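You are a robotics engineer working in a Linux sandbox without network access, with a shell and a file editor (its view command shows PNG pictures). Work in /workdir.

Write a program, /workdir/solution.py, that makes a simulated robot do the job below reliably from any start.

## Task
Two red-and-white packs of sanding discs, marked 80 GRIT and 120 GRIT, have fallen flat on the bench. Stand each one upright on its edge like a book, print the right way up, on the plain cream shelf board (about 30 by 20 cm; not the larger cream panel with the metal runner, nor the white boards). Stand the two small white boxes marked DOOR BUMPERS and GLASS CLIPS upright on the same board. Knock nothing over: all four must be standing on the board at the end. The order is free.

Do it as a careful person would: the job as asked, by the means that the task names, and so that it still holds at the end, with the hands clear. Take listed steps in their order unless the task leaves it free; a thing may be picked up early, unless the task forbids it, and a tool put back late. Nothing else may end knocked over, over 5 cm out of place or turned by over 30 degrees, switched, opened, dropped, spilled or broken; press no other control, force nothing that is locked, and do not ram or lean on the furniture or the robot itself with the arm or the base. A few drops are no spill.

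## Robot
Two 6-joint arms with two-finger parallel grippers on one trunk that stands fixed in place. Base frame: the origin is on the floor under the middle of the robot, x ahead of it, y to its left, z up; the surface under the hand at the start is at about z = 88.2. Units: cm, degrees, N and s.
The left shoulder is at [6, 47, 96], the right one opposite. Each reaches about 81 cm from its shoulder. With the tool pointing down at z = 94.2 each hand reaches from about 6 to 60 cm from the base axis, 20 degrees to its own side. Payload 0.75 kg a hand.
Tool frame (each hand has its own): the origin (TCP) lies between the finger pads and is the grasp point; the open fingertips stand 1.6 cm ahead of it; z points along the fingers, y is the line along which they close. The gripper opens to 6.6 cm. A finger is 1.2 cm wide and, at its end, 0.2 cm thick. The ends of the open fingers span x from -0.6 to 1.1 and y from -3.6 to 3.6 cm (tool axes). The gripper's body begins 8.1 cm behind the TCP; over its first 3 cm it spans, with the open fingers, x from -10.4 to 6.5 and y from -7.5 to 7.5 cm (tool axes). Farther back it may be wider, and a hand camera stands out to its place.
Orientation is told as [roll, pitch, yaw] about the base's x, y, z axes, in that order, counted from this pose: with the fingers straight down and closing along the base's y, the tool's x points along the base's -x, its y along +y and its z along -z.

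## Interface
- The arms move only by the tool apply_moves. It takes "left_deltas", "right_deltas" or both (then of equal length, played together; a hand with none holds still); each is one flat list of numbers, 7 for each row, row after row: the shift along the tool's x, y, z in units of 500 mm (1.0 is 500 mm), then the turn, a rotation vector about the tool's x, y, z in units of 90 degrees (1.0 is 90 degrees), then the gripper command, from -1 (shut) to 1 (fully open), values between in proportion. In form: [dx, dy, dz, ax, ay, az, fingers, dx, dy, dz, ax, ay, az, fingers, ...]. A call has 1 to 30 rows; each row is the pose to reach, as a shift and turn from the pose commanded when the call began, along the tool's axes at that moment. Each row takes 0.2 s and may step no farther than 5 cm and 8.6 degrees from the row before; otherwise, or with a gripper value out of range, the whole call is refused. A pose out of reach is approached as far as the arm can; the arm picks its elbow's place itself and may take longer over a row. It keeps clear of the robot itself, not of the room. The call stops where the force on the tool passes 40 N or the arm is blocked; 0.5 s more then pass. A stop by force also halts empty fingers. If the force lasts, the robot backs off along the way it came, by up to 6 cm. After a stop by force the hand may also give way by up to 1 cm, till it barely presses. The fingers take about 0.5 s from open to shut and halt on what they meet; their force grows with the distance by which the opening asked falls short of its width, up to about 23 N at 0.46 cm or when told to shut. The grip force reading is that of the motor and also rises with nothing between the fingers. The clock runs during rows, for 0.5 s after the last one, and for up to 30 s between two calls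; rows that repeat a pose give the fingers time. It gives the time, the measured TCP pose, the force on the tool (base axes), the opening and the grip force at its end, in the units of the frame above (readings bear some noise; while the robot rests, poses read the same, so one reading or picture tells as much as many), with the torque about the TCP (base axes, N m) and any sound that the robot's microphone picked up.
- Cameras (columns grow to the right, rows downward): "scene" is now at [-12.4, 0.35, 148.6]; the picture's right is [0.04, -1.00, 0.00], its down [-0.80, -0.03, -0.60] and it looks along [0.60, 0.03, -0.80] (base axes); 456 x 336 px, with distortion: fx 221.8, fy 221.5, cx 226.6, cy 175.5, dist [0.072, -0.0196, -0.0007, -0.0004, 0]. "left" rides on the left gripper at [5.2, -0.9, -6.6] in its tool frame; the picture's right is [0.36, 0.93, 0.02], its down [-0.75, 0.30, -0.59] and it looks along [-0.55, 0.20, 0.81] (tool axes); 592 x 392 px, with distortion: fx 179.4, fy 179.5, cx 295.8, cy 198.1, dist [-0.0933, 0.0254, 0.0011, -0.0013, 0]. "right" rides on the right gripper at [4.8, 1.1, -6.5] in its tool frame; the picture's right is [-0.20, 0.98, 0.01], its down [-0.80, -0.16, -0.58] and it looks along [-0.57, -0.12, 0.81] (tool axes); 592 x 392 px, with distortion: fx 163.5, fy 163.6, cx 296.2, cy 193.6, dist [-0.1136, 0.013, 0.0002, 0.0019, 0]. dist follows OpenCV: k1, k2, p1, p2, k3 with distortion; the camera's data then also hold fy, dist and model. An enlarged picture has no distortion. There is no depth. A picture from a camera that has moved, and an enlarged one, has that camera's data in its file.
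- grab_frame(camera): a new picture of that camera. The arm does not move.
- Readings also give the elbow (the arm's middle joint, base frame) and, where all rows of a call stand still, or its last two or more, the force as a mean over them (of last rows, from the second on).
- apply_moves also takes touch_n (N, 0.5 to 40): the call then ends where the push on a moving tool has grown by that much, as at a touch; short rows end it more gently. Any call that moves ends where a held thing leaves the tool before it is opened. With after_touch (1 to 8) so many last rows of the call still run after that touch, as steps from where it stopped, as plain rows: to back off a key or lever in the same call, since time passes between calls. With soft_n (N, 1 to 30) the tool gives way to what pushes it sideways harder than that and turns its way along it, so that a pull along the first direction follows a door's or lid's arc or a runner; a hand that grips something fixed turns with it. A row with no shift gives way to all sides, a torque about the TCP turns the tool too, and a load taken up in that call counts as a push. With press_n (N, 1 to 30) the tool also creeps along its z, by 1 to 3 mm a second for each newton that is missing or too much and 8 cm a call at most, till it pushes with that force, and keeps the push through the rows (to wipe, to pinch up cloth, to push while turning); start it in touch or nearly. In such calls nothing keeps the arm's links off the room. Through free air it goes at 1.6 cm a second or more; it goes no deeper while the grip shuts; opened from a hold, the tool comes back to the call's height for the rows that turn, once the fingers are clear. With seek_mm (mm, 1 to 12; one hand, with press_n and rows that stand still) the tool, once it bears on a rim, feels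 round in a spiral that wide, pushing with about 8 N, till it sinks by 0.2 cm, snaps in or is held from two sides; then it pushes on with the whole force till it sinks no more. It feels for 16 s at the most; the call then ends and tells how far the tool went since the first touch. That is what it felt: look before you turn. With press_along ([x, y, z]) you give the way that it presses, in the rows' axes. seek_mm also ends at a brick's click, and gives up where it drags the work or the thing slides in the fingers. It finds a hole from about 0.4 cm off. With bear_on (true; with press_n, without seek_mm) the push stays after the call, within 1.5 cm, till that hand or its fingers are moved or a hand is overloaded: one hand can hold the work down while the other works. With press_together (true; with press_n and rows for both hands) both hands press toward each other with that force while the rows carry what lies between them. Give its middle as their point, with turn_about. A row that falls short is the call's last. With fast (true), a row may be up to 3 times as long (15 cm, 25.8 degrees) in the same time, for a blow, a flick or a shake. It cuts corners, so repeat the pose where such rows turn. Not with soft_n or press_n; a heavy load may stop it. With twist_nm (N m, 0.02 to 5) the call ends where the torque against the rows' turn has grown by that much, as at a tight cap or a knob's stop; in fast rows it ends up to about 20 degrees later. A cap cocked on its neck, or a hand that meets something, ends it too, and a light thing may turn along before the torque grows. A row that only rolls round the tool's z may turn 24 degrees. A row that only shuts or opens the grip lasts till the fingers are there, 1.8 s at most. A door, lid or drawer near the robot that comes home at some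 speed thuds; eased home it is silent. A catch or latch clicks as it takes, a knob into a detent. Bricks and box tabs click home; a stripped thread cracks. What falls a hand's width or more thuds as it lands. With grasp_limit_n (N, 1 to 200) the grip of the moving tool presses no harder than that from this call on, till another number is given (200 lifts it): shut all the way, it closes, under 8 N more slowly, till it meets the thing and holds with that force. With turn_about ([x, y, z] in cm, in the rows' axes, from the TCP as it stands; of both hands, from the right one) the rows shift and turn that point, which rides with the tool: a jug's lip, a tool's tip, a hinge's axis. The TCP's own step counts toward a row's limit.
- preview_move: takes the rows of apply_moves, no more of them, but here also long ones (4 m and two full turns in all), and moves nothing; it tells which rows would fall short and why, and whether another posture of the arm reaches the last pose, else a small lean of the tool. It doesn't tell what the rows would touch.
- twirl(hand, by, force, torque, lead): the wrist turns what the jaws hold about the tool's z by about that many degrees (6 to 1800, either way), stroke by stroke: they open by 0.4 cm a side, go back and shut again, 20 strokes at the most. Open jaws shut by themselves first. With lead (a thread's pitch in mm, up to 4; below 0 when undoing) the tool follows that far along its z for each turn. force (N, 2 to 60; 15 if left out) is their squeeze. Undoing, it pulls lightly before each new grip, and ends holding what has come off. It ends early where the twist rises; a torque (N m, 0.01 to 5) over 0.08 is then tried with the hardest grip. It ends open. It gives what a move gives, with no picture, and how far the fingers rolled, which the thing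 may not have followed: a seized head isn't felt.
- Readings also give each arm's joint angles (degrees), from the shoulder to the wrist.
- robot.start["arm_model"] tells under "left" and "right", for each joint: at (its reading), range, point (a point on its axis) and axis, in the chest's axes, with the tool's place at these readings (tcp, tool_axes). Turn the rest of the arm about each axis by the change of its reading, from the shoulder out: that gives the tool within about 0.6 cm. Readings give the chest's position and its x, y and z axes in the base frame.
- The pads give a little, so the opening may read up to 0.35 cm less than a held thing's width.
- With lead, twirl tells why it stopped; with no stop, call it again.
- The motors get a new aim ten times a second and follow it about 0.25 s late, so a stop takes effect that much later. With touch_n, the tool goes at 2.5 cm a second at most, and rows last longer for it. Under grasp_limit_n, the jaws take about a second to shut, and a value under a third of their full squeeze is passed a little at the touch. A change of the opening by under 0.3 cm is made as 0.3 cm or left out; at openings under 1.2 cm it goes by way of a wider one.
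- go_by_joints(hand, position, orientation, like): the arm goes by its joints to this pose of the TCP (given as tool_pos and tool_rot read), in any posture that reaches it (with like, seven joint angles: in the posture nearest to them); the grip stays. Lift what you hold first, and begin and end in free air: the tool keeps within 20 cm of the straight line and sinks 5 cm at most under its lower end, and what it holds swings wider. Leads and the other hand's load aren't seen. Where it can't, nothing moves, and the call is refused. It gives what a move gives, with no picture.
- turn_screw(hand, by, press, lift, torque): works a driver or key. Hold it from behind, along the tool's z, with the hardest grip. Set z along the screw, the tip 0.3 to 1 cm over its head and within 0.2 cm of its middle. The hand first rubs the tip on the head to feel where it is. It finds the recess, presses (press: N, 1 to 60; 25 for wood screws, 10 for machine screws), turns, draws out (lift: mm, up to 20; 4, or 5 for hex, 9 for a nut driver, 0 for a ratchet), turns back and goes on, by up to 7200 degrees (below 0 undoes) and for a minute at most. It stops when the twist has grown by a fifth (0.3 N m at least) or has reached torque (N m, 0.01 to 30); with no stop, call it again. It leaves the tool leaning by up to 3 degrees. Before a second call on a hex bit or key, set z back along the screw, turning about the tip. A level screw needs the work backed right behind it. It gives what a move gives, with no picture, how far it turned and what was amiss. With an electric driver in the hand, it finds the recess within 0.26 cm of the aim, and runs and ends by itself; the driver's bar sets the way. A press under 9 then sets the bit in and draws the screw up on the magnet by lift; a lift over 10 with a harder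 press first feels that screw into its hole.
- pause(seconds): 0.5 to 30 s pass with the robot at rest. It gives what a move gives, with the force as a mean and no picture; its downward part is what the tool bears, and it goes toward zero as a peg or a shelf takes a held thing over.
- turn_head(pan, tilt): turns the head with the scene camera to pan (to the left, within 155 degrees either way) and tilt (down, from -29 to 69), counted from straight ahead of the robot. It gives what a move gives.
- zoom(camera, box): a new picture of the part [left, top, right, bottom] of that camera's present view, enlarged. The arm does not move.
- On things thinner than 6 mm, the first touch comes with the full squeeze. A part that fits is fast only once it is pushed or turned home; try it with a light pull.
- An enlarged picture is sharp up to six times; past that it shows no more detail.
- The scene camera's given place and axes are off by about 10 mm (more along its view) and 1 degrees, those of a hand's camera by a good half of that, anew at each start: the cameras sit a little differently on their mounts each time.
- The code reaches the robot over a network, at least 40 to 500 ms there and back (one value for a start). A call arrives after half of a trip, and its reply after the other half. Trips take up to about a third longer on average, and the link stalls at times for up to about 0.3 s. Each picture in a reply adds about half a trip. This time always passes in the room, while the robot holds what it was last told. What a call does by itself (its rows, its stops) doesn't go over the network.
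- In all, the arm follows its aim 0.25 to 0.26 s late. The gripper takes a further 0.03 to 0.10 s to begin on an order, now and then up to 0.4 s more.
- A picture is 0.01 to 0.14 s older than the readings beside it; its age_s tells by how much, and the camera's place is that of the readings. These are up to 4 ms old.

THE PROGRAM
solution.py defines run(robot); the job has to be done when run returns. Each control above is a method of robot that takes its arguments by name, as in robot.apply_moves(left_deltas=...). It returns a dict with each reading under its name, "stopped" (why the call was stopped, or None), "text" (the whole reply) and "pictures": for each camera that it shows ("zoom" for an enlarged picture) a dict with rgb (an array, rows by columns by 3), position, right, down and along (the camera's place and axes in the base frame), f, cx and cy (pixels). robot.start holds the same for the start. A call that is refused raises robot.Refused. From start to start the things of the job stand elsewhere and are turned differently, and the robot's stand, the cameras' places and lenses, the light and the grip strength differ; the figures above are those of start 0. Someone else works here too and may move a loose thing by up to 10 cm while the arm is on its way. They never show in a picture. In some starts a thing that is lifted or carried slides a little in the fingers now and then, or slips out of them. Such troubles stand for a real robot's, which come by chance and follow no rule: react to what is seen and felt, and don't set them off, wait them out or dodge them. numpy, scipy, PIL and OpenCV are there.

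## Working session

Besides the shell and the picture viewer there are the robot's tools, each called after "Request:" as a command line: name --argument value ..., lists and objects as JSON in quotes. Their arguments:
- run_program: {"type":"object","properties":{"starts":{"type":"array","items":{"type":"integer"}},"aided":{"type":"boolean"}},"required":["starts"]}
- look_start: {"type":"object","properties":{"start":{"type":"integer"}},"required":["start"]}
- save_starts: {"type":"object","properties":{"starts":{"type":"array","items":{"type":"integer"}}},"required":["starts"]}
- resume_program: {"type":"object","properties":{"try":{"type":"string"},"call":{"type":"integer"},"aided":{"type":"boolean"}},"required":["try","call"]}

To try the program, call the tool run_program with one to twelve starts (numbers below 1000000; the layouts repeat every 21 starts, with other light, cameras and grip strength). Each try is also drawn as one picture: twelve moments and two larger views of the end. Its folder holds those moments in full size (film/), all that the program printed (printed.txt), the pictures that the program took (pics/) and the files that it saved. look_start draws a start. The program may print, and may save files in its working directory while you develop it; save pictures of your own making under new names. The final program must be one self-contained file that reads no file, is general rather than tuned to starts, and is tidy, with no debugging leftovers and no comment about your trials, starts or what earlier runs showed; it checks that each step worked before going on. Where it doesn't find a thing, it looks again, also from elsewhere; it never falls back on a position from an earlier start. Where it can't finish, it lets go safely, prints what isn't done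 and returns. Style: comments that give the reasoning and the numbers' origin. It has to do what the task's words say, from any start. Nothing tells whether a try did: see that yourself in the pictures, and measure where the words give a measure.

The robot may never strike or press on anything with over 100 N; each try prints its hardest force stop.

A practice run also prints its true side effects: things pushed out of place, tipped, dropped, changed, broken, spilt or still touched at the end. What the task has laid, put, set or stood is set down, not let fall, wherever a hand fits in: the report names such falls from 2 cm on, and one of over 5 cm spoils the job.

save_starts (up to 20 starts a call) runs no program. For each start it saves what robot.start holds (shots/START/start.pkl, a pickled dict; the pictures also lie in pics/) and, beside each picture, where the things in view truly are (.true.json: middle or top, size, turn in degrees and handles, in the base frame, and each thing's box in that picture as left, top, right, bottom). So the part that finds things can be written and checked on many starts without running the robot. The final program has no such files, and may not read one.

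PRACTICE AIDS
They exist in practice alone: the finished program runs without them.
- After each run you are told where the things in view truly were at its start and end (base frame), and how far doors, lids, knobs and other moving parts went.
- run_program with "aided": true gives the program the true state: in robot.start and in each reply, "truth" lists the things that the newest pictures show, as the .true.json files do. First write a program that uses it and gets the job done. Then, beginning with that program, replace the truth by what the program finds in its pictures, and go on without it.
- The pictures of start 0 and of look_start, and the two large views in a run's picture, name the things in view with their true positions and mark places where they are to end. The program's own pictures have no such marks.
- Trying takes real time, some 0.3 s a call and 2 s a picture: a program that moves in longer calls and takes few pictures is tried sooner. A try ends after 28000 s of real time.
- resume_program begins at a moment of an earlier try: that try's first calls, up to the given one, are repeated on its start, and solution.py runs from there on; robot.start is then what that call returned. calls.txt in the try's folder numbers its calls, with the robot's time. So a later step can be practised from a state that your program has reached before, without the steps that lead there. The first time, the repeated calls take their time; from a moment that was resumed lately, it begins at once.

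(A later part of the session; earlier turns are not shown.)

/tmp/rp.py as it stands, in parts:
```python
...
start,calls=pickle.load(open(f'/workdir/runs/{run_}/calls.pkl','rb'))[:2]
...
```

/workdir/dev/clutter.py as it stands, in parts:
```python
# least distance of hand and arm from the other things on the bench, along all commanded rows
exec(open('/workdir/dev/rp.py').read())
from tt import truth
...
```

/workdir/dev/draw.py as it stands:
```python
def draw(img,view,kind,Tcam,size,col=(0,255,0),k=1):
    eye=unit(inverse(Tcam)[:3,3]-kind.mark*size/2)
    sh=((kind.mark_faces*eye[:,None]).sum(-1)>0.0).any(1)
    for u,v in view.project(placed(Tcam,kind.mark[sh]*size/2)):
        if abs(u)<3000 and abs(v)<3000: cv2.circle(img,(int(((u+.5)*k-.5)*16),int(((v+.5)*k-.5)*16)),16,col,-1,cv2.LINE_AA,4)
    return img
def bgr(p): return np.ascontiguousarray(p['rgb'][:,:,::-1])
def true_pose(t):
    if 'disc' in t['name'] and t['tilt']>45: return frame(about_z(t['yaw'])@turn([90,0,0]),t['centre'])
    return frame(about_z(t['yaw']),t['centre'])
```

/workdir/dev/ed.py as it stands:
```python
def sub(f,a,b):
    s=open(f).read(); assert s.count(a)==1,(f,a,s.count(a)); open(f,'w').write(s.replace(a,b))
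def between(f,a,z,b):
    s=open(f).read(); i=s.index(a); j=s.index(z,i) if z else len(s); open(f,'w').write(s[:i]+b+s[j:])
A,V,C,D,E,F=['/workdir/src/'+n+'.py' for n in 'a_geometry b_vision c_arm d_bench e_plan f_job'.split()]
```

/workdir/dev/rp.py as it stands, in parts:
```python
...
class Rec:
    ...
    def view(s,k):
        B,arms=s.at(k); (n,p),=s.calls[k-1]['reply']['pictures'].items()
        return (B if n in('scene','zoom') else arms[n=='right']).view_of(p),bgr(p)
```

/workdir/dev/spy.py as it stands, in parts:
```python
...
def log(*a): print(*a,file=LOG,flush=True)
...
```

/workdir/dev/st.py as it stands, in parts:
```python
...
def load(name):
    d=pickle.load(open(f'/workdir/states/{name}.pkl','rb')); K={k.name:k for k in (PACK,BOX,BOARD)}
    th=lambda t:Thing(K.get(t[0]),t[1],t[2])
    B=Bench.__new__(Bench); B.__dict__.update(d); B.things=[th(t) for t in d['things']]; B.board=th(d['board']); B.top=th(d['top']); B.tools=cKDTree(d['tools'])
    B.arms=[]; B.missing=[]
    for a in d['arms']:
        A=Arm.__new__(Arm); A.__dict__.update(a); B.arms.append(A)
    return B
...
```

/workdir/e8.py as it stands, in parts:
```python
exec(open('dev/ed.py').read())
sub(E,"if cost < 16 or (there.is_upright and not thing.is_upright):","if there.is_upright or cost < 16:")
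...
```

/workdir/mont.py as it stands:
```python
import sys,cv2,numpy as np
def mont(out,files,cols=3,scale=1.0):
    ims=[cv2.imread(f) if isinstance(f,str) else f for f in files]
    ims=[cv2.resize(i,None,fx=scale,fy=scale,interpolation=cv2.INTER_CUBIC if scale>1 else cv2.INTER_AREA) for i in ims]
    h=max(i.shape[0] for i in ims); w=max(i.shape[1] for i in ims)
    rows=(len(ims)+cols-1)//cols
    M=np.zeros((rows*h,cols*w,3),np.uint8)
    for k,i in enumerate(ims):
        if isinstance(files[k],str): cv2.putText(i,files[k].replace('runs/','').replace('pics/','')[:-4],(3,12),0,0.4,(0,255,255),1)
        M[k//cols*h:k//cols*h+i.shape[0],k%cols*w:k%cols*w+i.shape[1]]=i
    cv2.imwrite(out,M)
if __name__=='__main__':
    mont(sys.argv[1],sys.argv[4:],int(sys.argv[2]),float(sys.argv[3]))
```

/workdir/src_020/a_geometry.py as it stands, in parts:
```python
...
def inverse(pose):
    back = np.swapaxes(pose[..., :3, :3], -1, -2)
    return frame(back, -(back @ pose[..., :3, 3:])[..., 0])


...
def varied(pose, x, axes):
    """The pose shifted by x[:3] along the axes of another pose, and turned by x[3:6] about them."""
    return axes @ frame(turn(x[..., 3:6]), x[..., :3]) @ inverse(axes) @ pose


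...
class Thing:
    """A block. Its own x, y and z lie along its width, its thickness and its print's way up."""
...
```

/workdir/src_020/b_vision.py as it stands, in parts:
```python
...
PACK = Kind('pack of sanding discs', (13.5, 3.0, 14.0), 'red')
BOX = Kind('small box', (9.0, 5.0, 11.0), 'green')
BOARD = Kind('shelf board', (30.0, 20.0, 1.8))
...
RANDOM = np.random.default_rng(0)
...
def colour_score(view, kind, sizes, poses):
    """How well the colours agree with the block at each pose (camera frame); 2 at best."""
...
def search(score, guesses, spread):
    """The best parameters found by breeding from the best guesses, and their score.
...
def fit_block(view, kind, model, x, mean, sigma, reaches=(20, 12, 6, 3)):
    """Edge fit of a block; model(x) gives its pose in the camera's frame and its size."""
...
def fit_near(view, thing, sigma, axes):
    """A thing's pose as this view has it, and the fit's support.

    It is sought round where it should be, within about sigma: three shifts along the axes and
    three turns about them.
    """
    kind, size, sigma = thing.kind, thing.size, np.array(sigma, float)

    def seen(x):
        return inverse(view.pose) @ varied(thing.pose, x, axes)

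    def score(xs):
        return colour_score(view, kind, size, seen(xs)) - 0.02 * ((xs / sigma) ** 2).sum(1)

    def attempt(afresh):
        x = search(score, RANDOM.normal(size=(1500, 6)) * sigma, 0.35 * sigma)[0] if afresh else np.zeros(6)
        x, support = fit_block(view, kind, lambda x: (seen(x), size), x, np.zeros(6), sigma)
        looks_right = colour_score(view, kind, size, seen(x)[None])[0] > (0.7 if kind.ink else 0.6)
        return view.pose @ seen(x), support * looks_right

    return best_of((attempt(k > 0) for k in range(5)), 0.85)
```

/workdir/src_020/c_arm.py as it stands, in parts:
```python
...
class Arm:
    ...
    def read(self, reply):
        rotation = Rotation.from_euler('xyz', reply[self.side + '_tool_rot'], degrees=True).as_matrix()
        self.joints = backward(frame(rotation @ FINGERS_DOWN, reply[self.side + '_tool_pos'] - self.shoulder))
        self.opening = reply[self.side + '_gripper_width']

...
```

View /workdir/v/p.png

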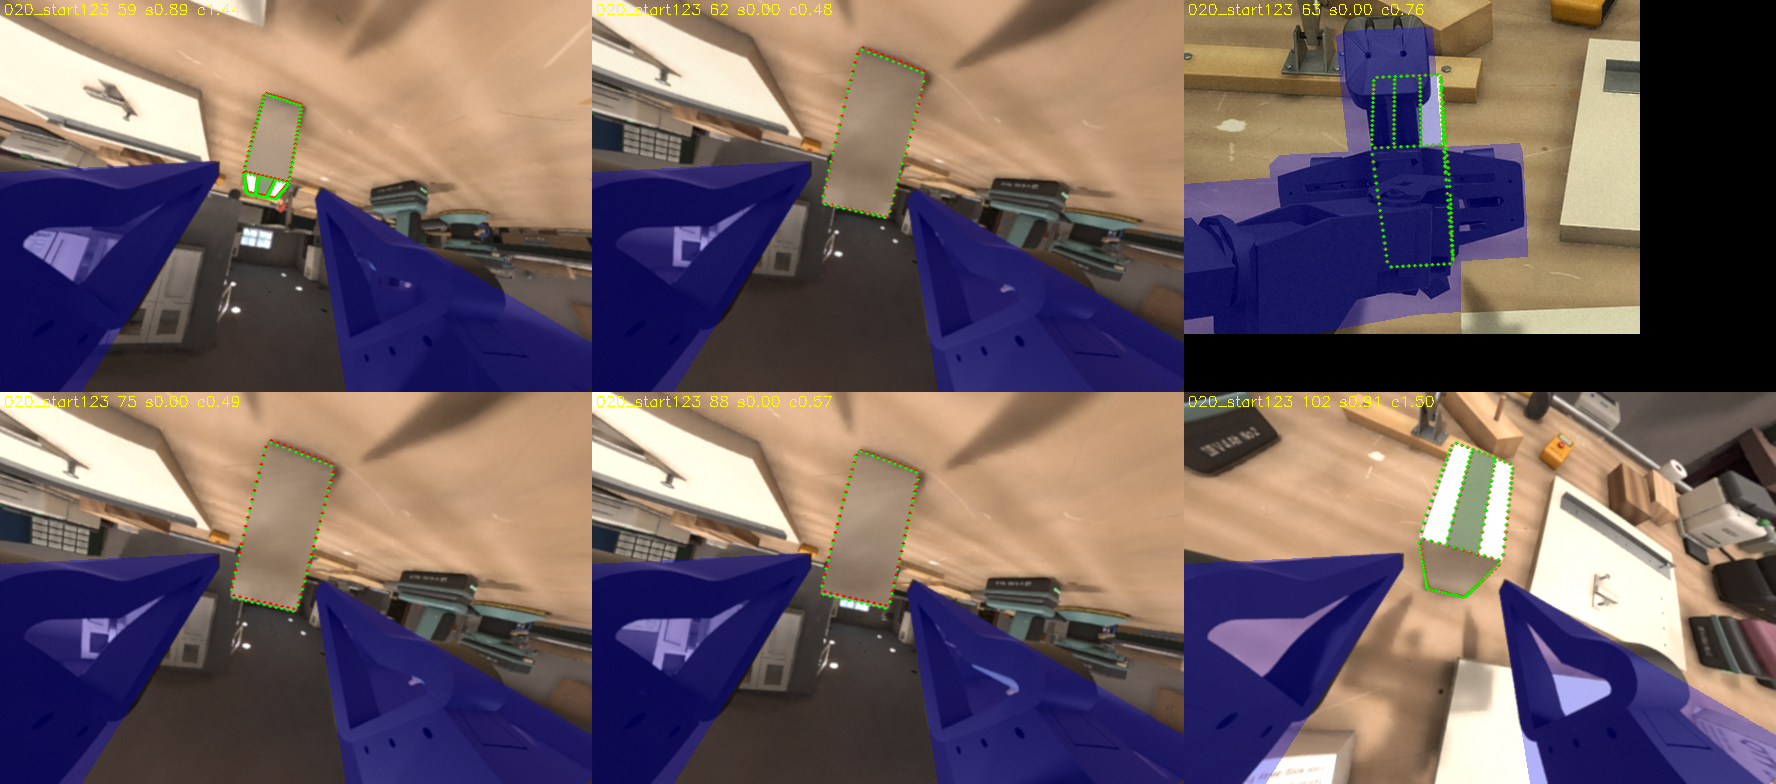

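```bash
cd /workdir && cat > t35.py <<'E'
exec(open('/workdir/dev/rp.py').read())
K={k.name:k for k in(PACK,BOX,BOARD)}; ims=[]; rows=[]
for d in sorted(glob.glob('runs/01[3-9]_*')+glob.glob('runs/02*_*')):
    run=d[5:]; F=pickle.load(open(f'{d}/calls.pkl','rb'))
    if len(F)<3: continue
    R=Rec(run)
    for n,hand,kind,size,pose,sig,axes,(p,sup) in F[2]:
        if sup>0: continue
        v,im=R.view(n); k=K[kind]; sig=np.array(sig,float)
        seen=lambda x: inverse(v.pose)@varied(pose,x,axes)
        best=(-1,)
        for a in range(3):
            x=np.zeros(6) if a==0 else search(lambda xs: colour_score(v,k,size,seen(xs))-0.02*((xs/sig)**2).sum(1),RANDOM.normal(size=(1500,6))*sig,.35*sig)[0]
            x,s=fit_block(v,k,lambda x:(seen(x),size),x,np.zeros(6),sig); c=colour_score(v,k,size,seen(x)[None])[0]
            if s>best[0]: best=(s,c,x)
        s,c,x=best; rows.append((s,c))
        if s>.55:
            im[v.clear<.5]=im[v.clear<.5]*.7+(75,0,0); draw(im,v,k,seen(x),size); cv2.putText(im,f'{run} {n} s{s:.2f} c{c:.2f}',(3,20),0,.7,(0,255,255),2); ims.append((s,im)); print(run,n,hand,kind[:5],round(s,2),round(c,2),x.round(1),flush=True)
print(len(rows))
ims.sort(key=lambda a:-a[0]); mont('v/p.png',[a[1] for a in ims[:25]],5,.6)
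E
timeout 570 python3 t35.py | tail -50
```

```text
013_start57 29 False small 0.9 0.67 [-0.3 -0.1 -0.2 -0.7  0.2  0.4]
014_start42 68 True small 0.61 0.63 [ 0.2 -0.1  0.  -0.3 -0.2  0.3]
014_start42 99 True small 0.82 0.31 [ 0.3 -0.2 -0.6  0.4  1.3  0. ]
014_start42 109 True small 0.71 0.67 [ 0.3  0.1 -0.1 -0.7  4.3  0.4]
014_start42 208 True small 0.99 0.6 [-0.3 -0.1  0.1 -1.3 -3.   0.2]
014_start42 229 True small 0.86 0.49 [ 0.1 -0.1 -0.1 -0.3 -0.4  0.5]
014_start49 15 False small 0.63 0.48 [-0.   0.   0.   0.   0.  -0.1]
014_start49 25 False small 0.57 0.44 [-0.  -0.  -0.   0.   0.   0.1]
014_start49 35 False small 0.72 0.6 [-0.  -0.  -0.   0.   0.  -0.1]
014_start49 38 False small 0.89 0.7 [-0.  -0.  -0.   0.   0.  -0.1]
015_start59 81 False small 0.91 0.68 [ 0.   0.1  0.3  1.  -0.3  0.4]
016_start63 33 True small 0.93 0.62 [-0.  -0.  -0.  -0.5 -0.   0.2]
016_start68 84 True small 0.88 0.68 [ 0.   0.   0.1  0.9  2.9 -0.5]
016_start78 34 False small 0.74 0.67 [-0.4  0.4  0.1  0.5 -0.3 -0.1]
016_start78 347 False pack  0.73 0.71 [-0.1  0.5  0.  -0.  -0.  -4.6]
017_start61 249 False pack  0.94 0.84 [-0.3 -0.  -0.4 -0.3 -0.3 -0.1]
017_start78 29 False small 0.92 0.62 [-0.   0.   0.1  0.2  0.6 -0.1]
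017_start78 33 False small 0.92 0.59 [-0.1  0.   0.   0.2  0.6 -0. ]
017_start78 278 True pack  0.87 0.43 [-0.3  0.1  0.   1.5  1.1 -0.9]
018_start99 28 False small 0.91 0.69 [-0.   0.1 -0.3  0.3  0.4  0.2]
018_start99 33 False small 0.87 0.6 [ 0.1  0.   0.   0.  -0.1  0.5]
018_start99 77 True small 1.0 0.56 [ 0.   0.1  0.1  0.2 -0.  -0.2]
018_start99 88 True small 0.91 0.48 [ 0.1  0.   0.1 -0.   0.  -0.3]
018_start99 151 True pack  0.99 0.68 [-0.1 -0.1 -0.  -0.8  0.1  0.7]
020_start123 62 True small 0.91 0.48 [-0.1 -0.   0.  -0.1 -0.2 -0. ]
020_start123 75 True small 0.93 0.49 [-0.2  0.  -0.1  0.   0.1 -0.1]
020_start123 88 True small 0.89 0.57 [-0.2 -0.  -0.1  0.   0.3  0.2]
020_start2001 193 False pack  0.86 0.79 [ 0.2 -0.2 -0.1  0.1  0.1  0.5]
020_start4003 26 False small 0.98 0.7 [ 0.   0.3 -0.1  0.1 -0.1  0.1]
020_start5004 33 True small 0.93 0.52 [-0.  -0.  -0.1 -0.1  0.3  0.4]
164
```

View /workdir/v/p.png

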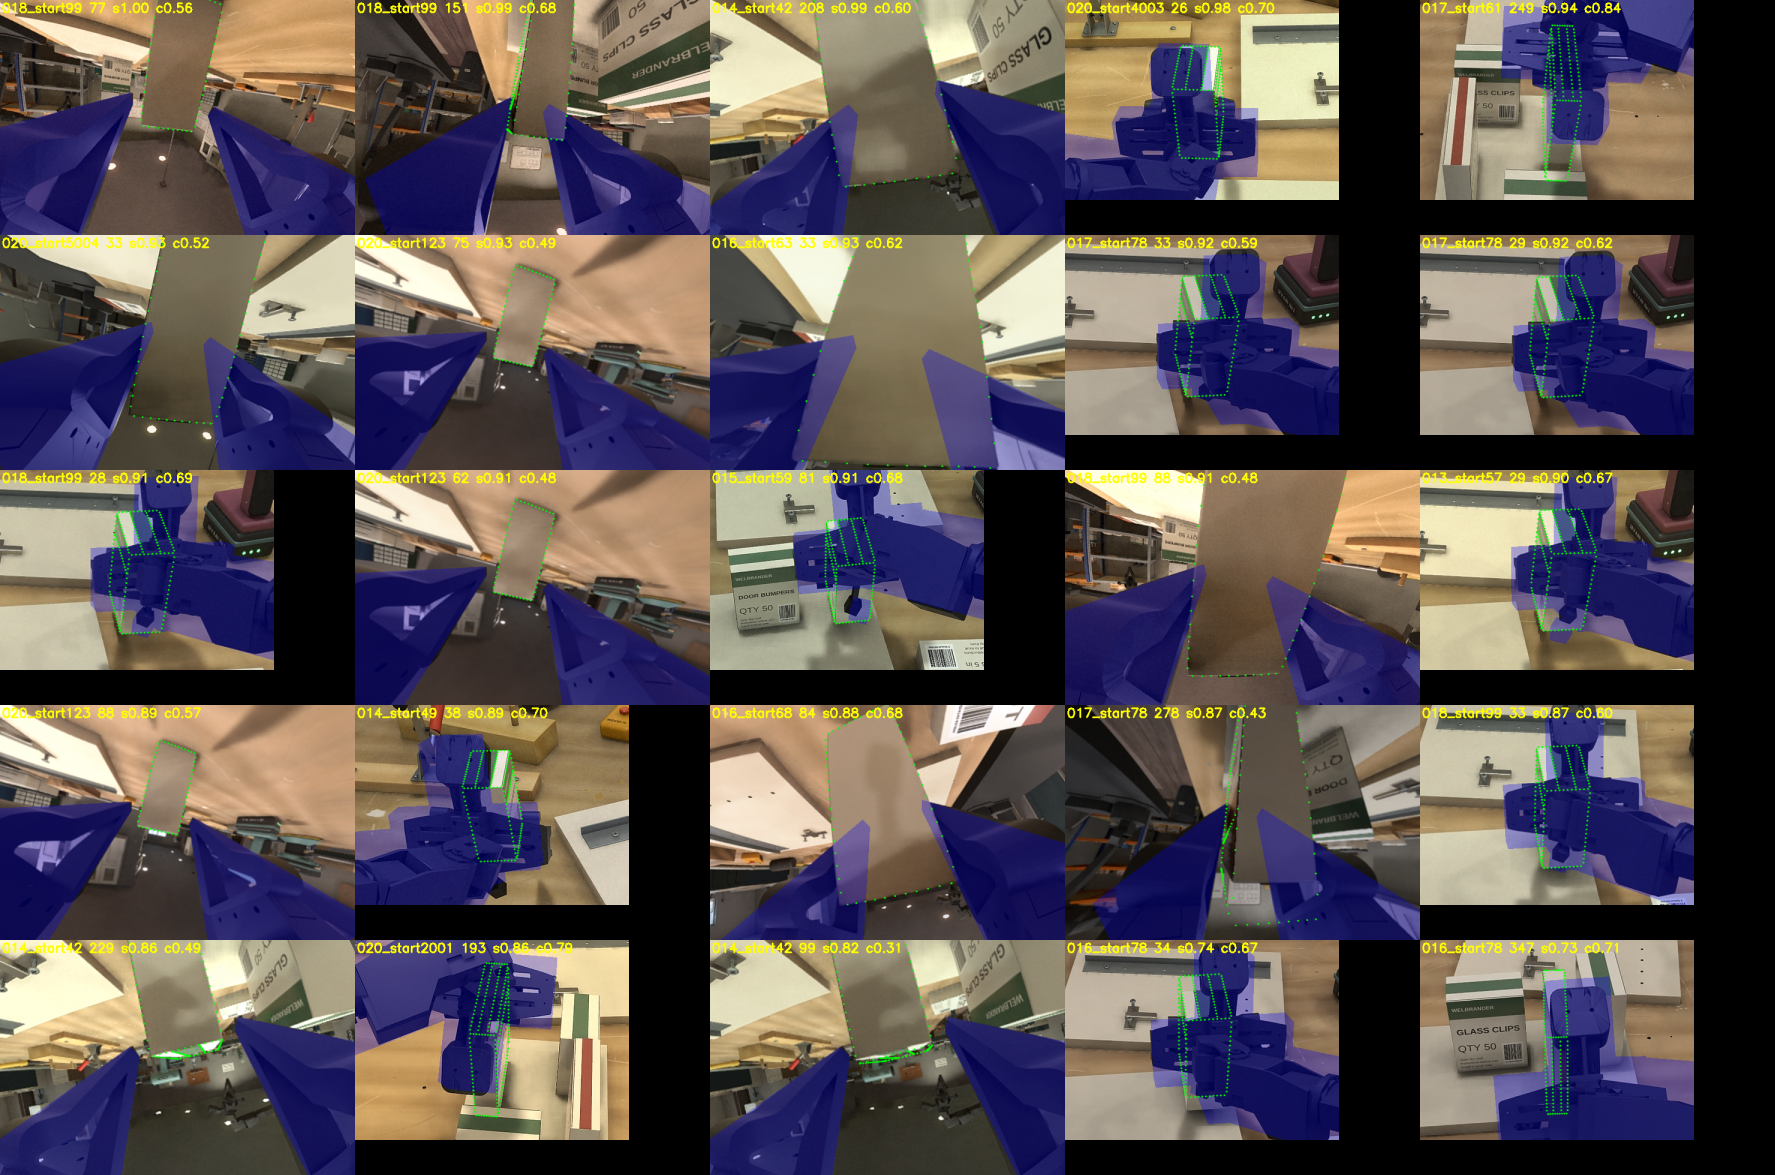

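```bash
cd /workdir && python3 - <<'E'
exec(open('dev/ed.py').read())
sub(V,'''    kind, size, sigma = thing.kind, thing.size, np.array(sigma, float)

''','''    kind, size, sigma = thing.kind, thing.size, np.array(sigma, float)
    least = 0.7 if kind.ink else 0.6
    if sigma[:3].max() < 0.5:   # too narrow for edges to fit by chance, so card that is as dull as wood may pass
        least = 0.3

''')
sub(V,'''[0] > (0.7 if kind.ink else 0.6)
''','''[0] > least
''')
E
cat > t36.py <<'E'
exec(open('/workdir/dev/rp.py').read())
K={k.name:k for k in(PACK,BOX,BOARD)}
for d in sorted(glob.glob('runs/01[3-9]_*')+glob.glob('runs/02*_*')):
    run=d[5:]; F=pickle.load(open(f'{d}/calls.pkl','rb'))
    if len(F)<3: continue
    R=Rec(run); log=open(f'{d}/log.txt').read()
    for n,hand,kind,size,pose,sig,axes,(p,sup) in F[2]:
        if sup<.7 and max(sig[:3])<.5:
            v,im=R.view(n); p,s=fit_near(v,Thing(K[kind],size,pose),sig,axes)
            refound=any(f'[{m}] find ' in log for m in range(n,n+35))
            print(run,n,kind[:5],round(sup,2),'->',round(s,2),'really moved' if refound else 'not moved')
E
timeout 500 python3 t36.py
```

```text
013_start50 114 pack  0.36 -> 0.37 not moved
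014_start42 99 small 0.0 -> 0.82 not moved
014_start42 229 small 0.0 -> 0.86 not moved
014_start49 37 small 0.41 -> 0.36 not moved
015_start58 95 pack  0.18 -> 0.47 not moved
016_start68 169 pack  0.0 -> 0.16 not moved
016_start75 97 pack  0.0 -> 0.0 not moved
017_start50 113 pack  0.0 -> 0.29 not moved
018_start89 191 pack  0.0 -> 0.17 not moved
018_start92 233 pack  0.59 -> 0.62 not moved
018_start95 18 small 0.52 -> 0.53 not moved
018_start97 122 pack  0.2 -> 0.21 not moved
018_start99 77 small 0.0 -> 1.0 not moved
019_start109 100 pack  0.0 -> 0.36 not moved
019_start112 97 pack  0.0 -> 0.26 not moved
019_start115 152 pack  0.0 -> 0.0 not moved
019_start117 156 pack  0.0 -> 0.3 not moved
020_start123 62 small 0.0 -> 0.89 not moved
020_start123 75 small 0.0 -> 0.93 not moved
020_start123 88 small 0.0 -> 0.89 not moved
020_start5004 91 pack  0.0 -> 0.12 not moved
```

```bash
cd /workdir && rm -rf src/__pycache__ src_021 && cat src/*.py > solution.py && cp -r src src_021 && cp solution.py final_021.py && python3 -c "import solution" && (python3 -m pyflakes solution.py 2>&1 | head); wc -l solution.py; awk 'length>118' solution.py | wc -l; grep -nE "open\(|pickle|truth|print\(|start [0-9]|trial|debug|TODO|sleep" solution.py; python3 - <<'E'
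import ast,re
s=open('/workdir/solution.py').read(); t=ast.parse(s)
names=[n.name for n in ast.walk(t) if isinstance(n,(ast.FunctionDef,ast.ClassDef))]+[x.id for n in t.body if isinstance(n,ast.Assign) for tt in n.targets for x in ast.walk(tt) if isinstance(x,ast.Name)]
print('unused:',[n for n in names if len(re.findall(r'\b'+n+r'\b',s))<2])
E
timeout 400 python3 t23.py 5 3 15 2>&1 | tail -3 | cut -c1-200
```

```text
python3.13: No module named pyflakes
1710 solution.py
0
423:        def locate(trial, by=0):
424:            pose, size = model(trial)
1690:            print("Not done: the shelf board or the bench's edge can't be found.")
1704:            print(f'Trouble with a {todo[0].kind.name}: {trouble}. Looking again.')
1706:        print(f"Not done: a {thing.kind.name} can't be found.")
1708:        print(f'Not done: a {thing.kind.name} is not standing on the board.')
1710:        print('Done: both packs and both boxes stand upright on the board.')
unused: ['run', 'ON_HEAD']
  File "<string>", line 1059, in obstacles
  File "<string>", line 1055, in others
AttributeError: 'Bench' object has no attribute 'missing'
```

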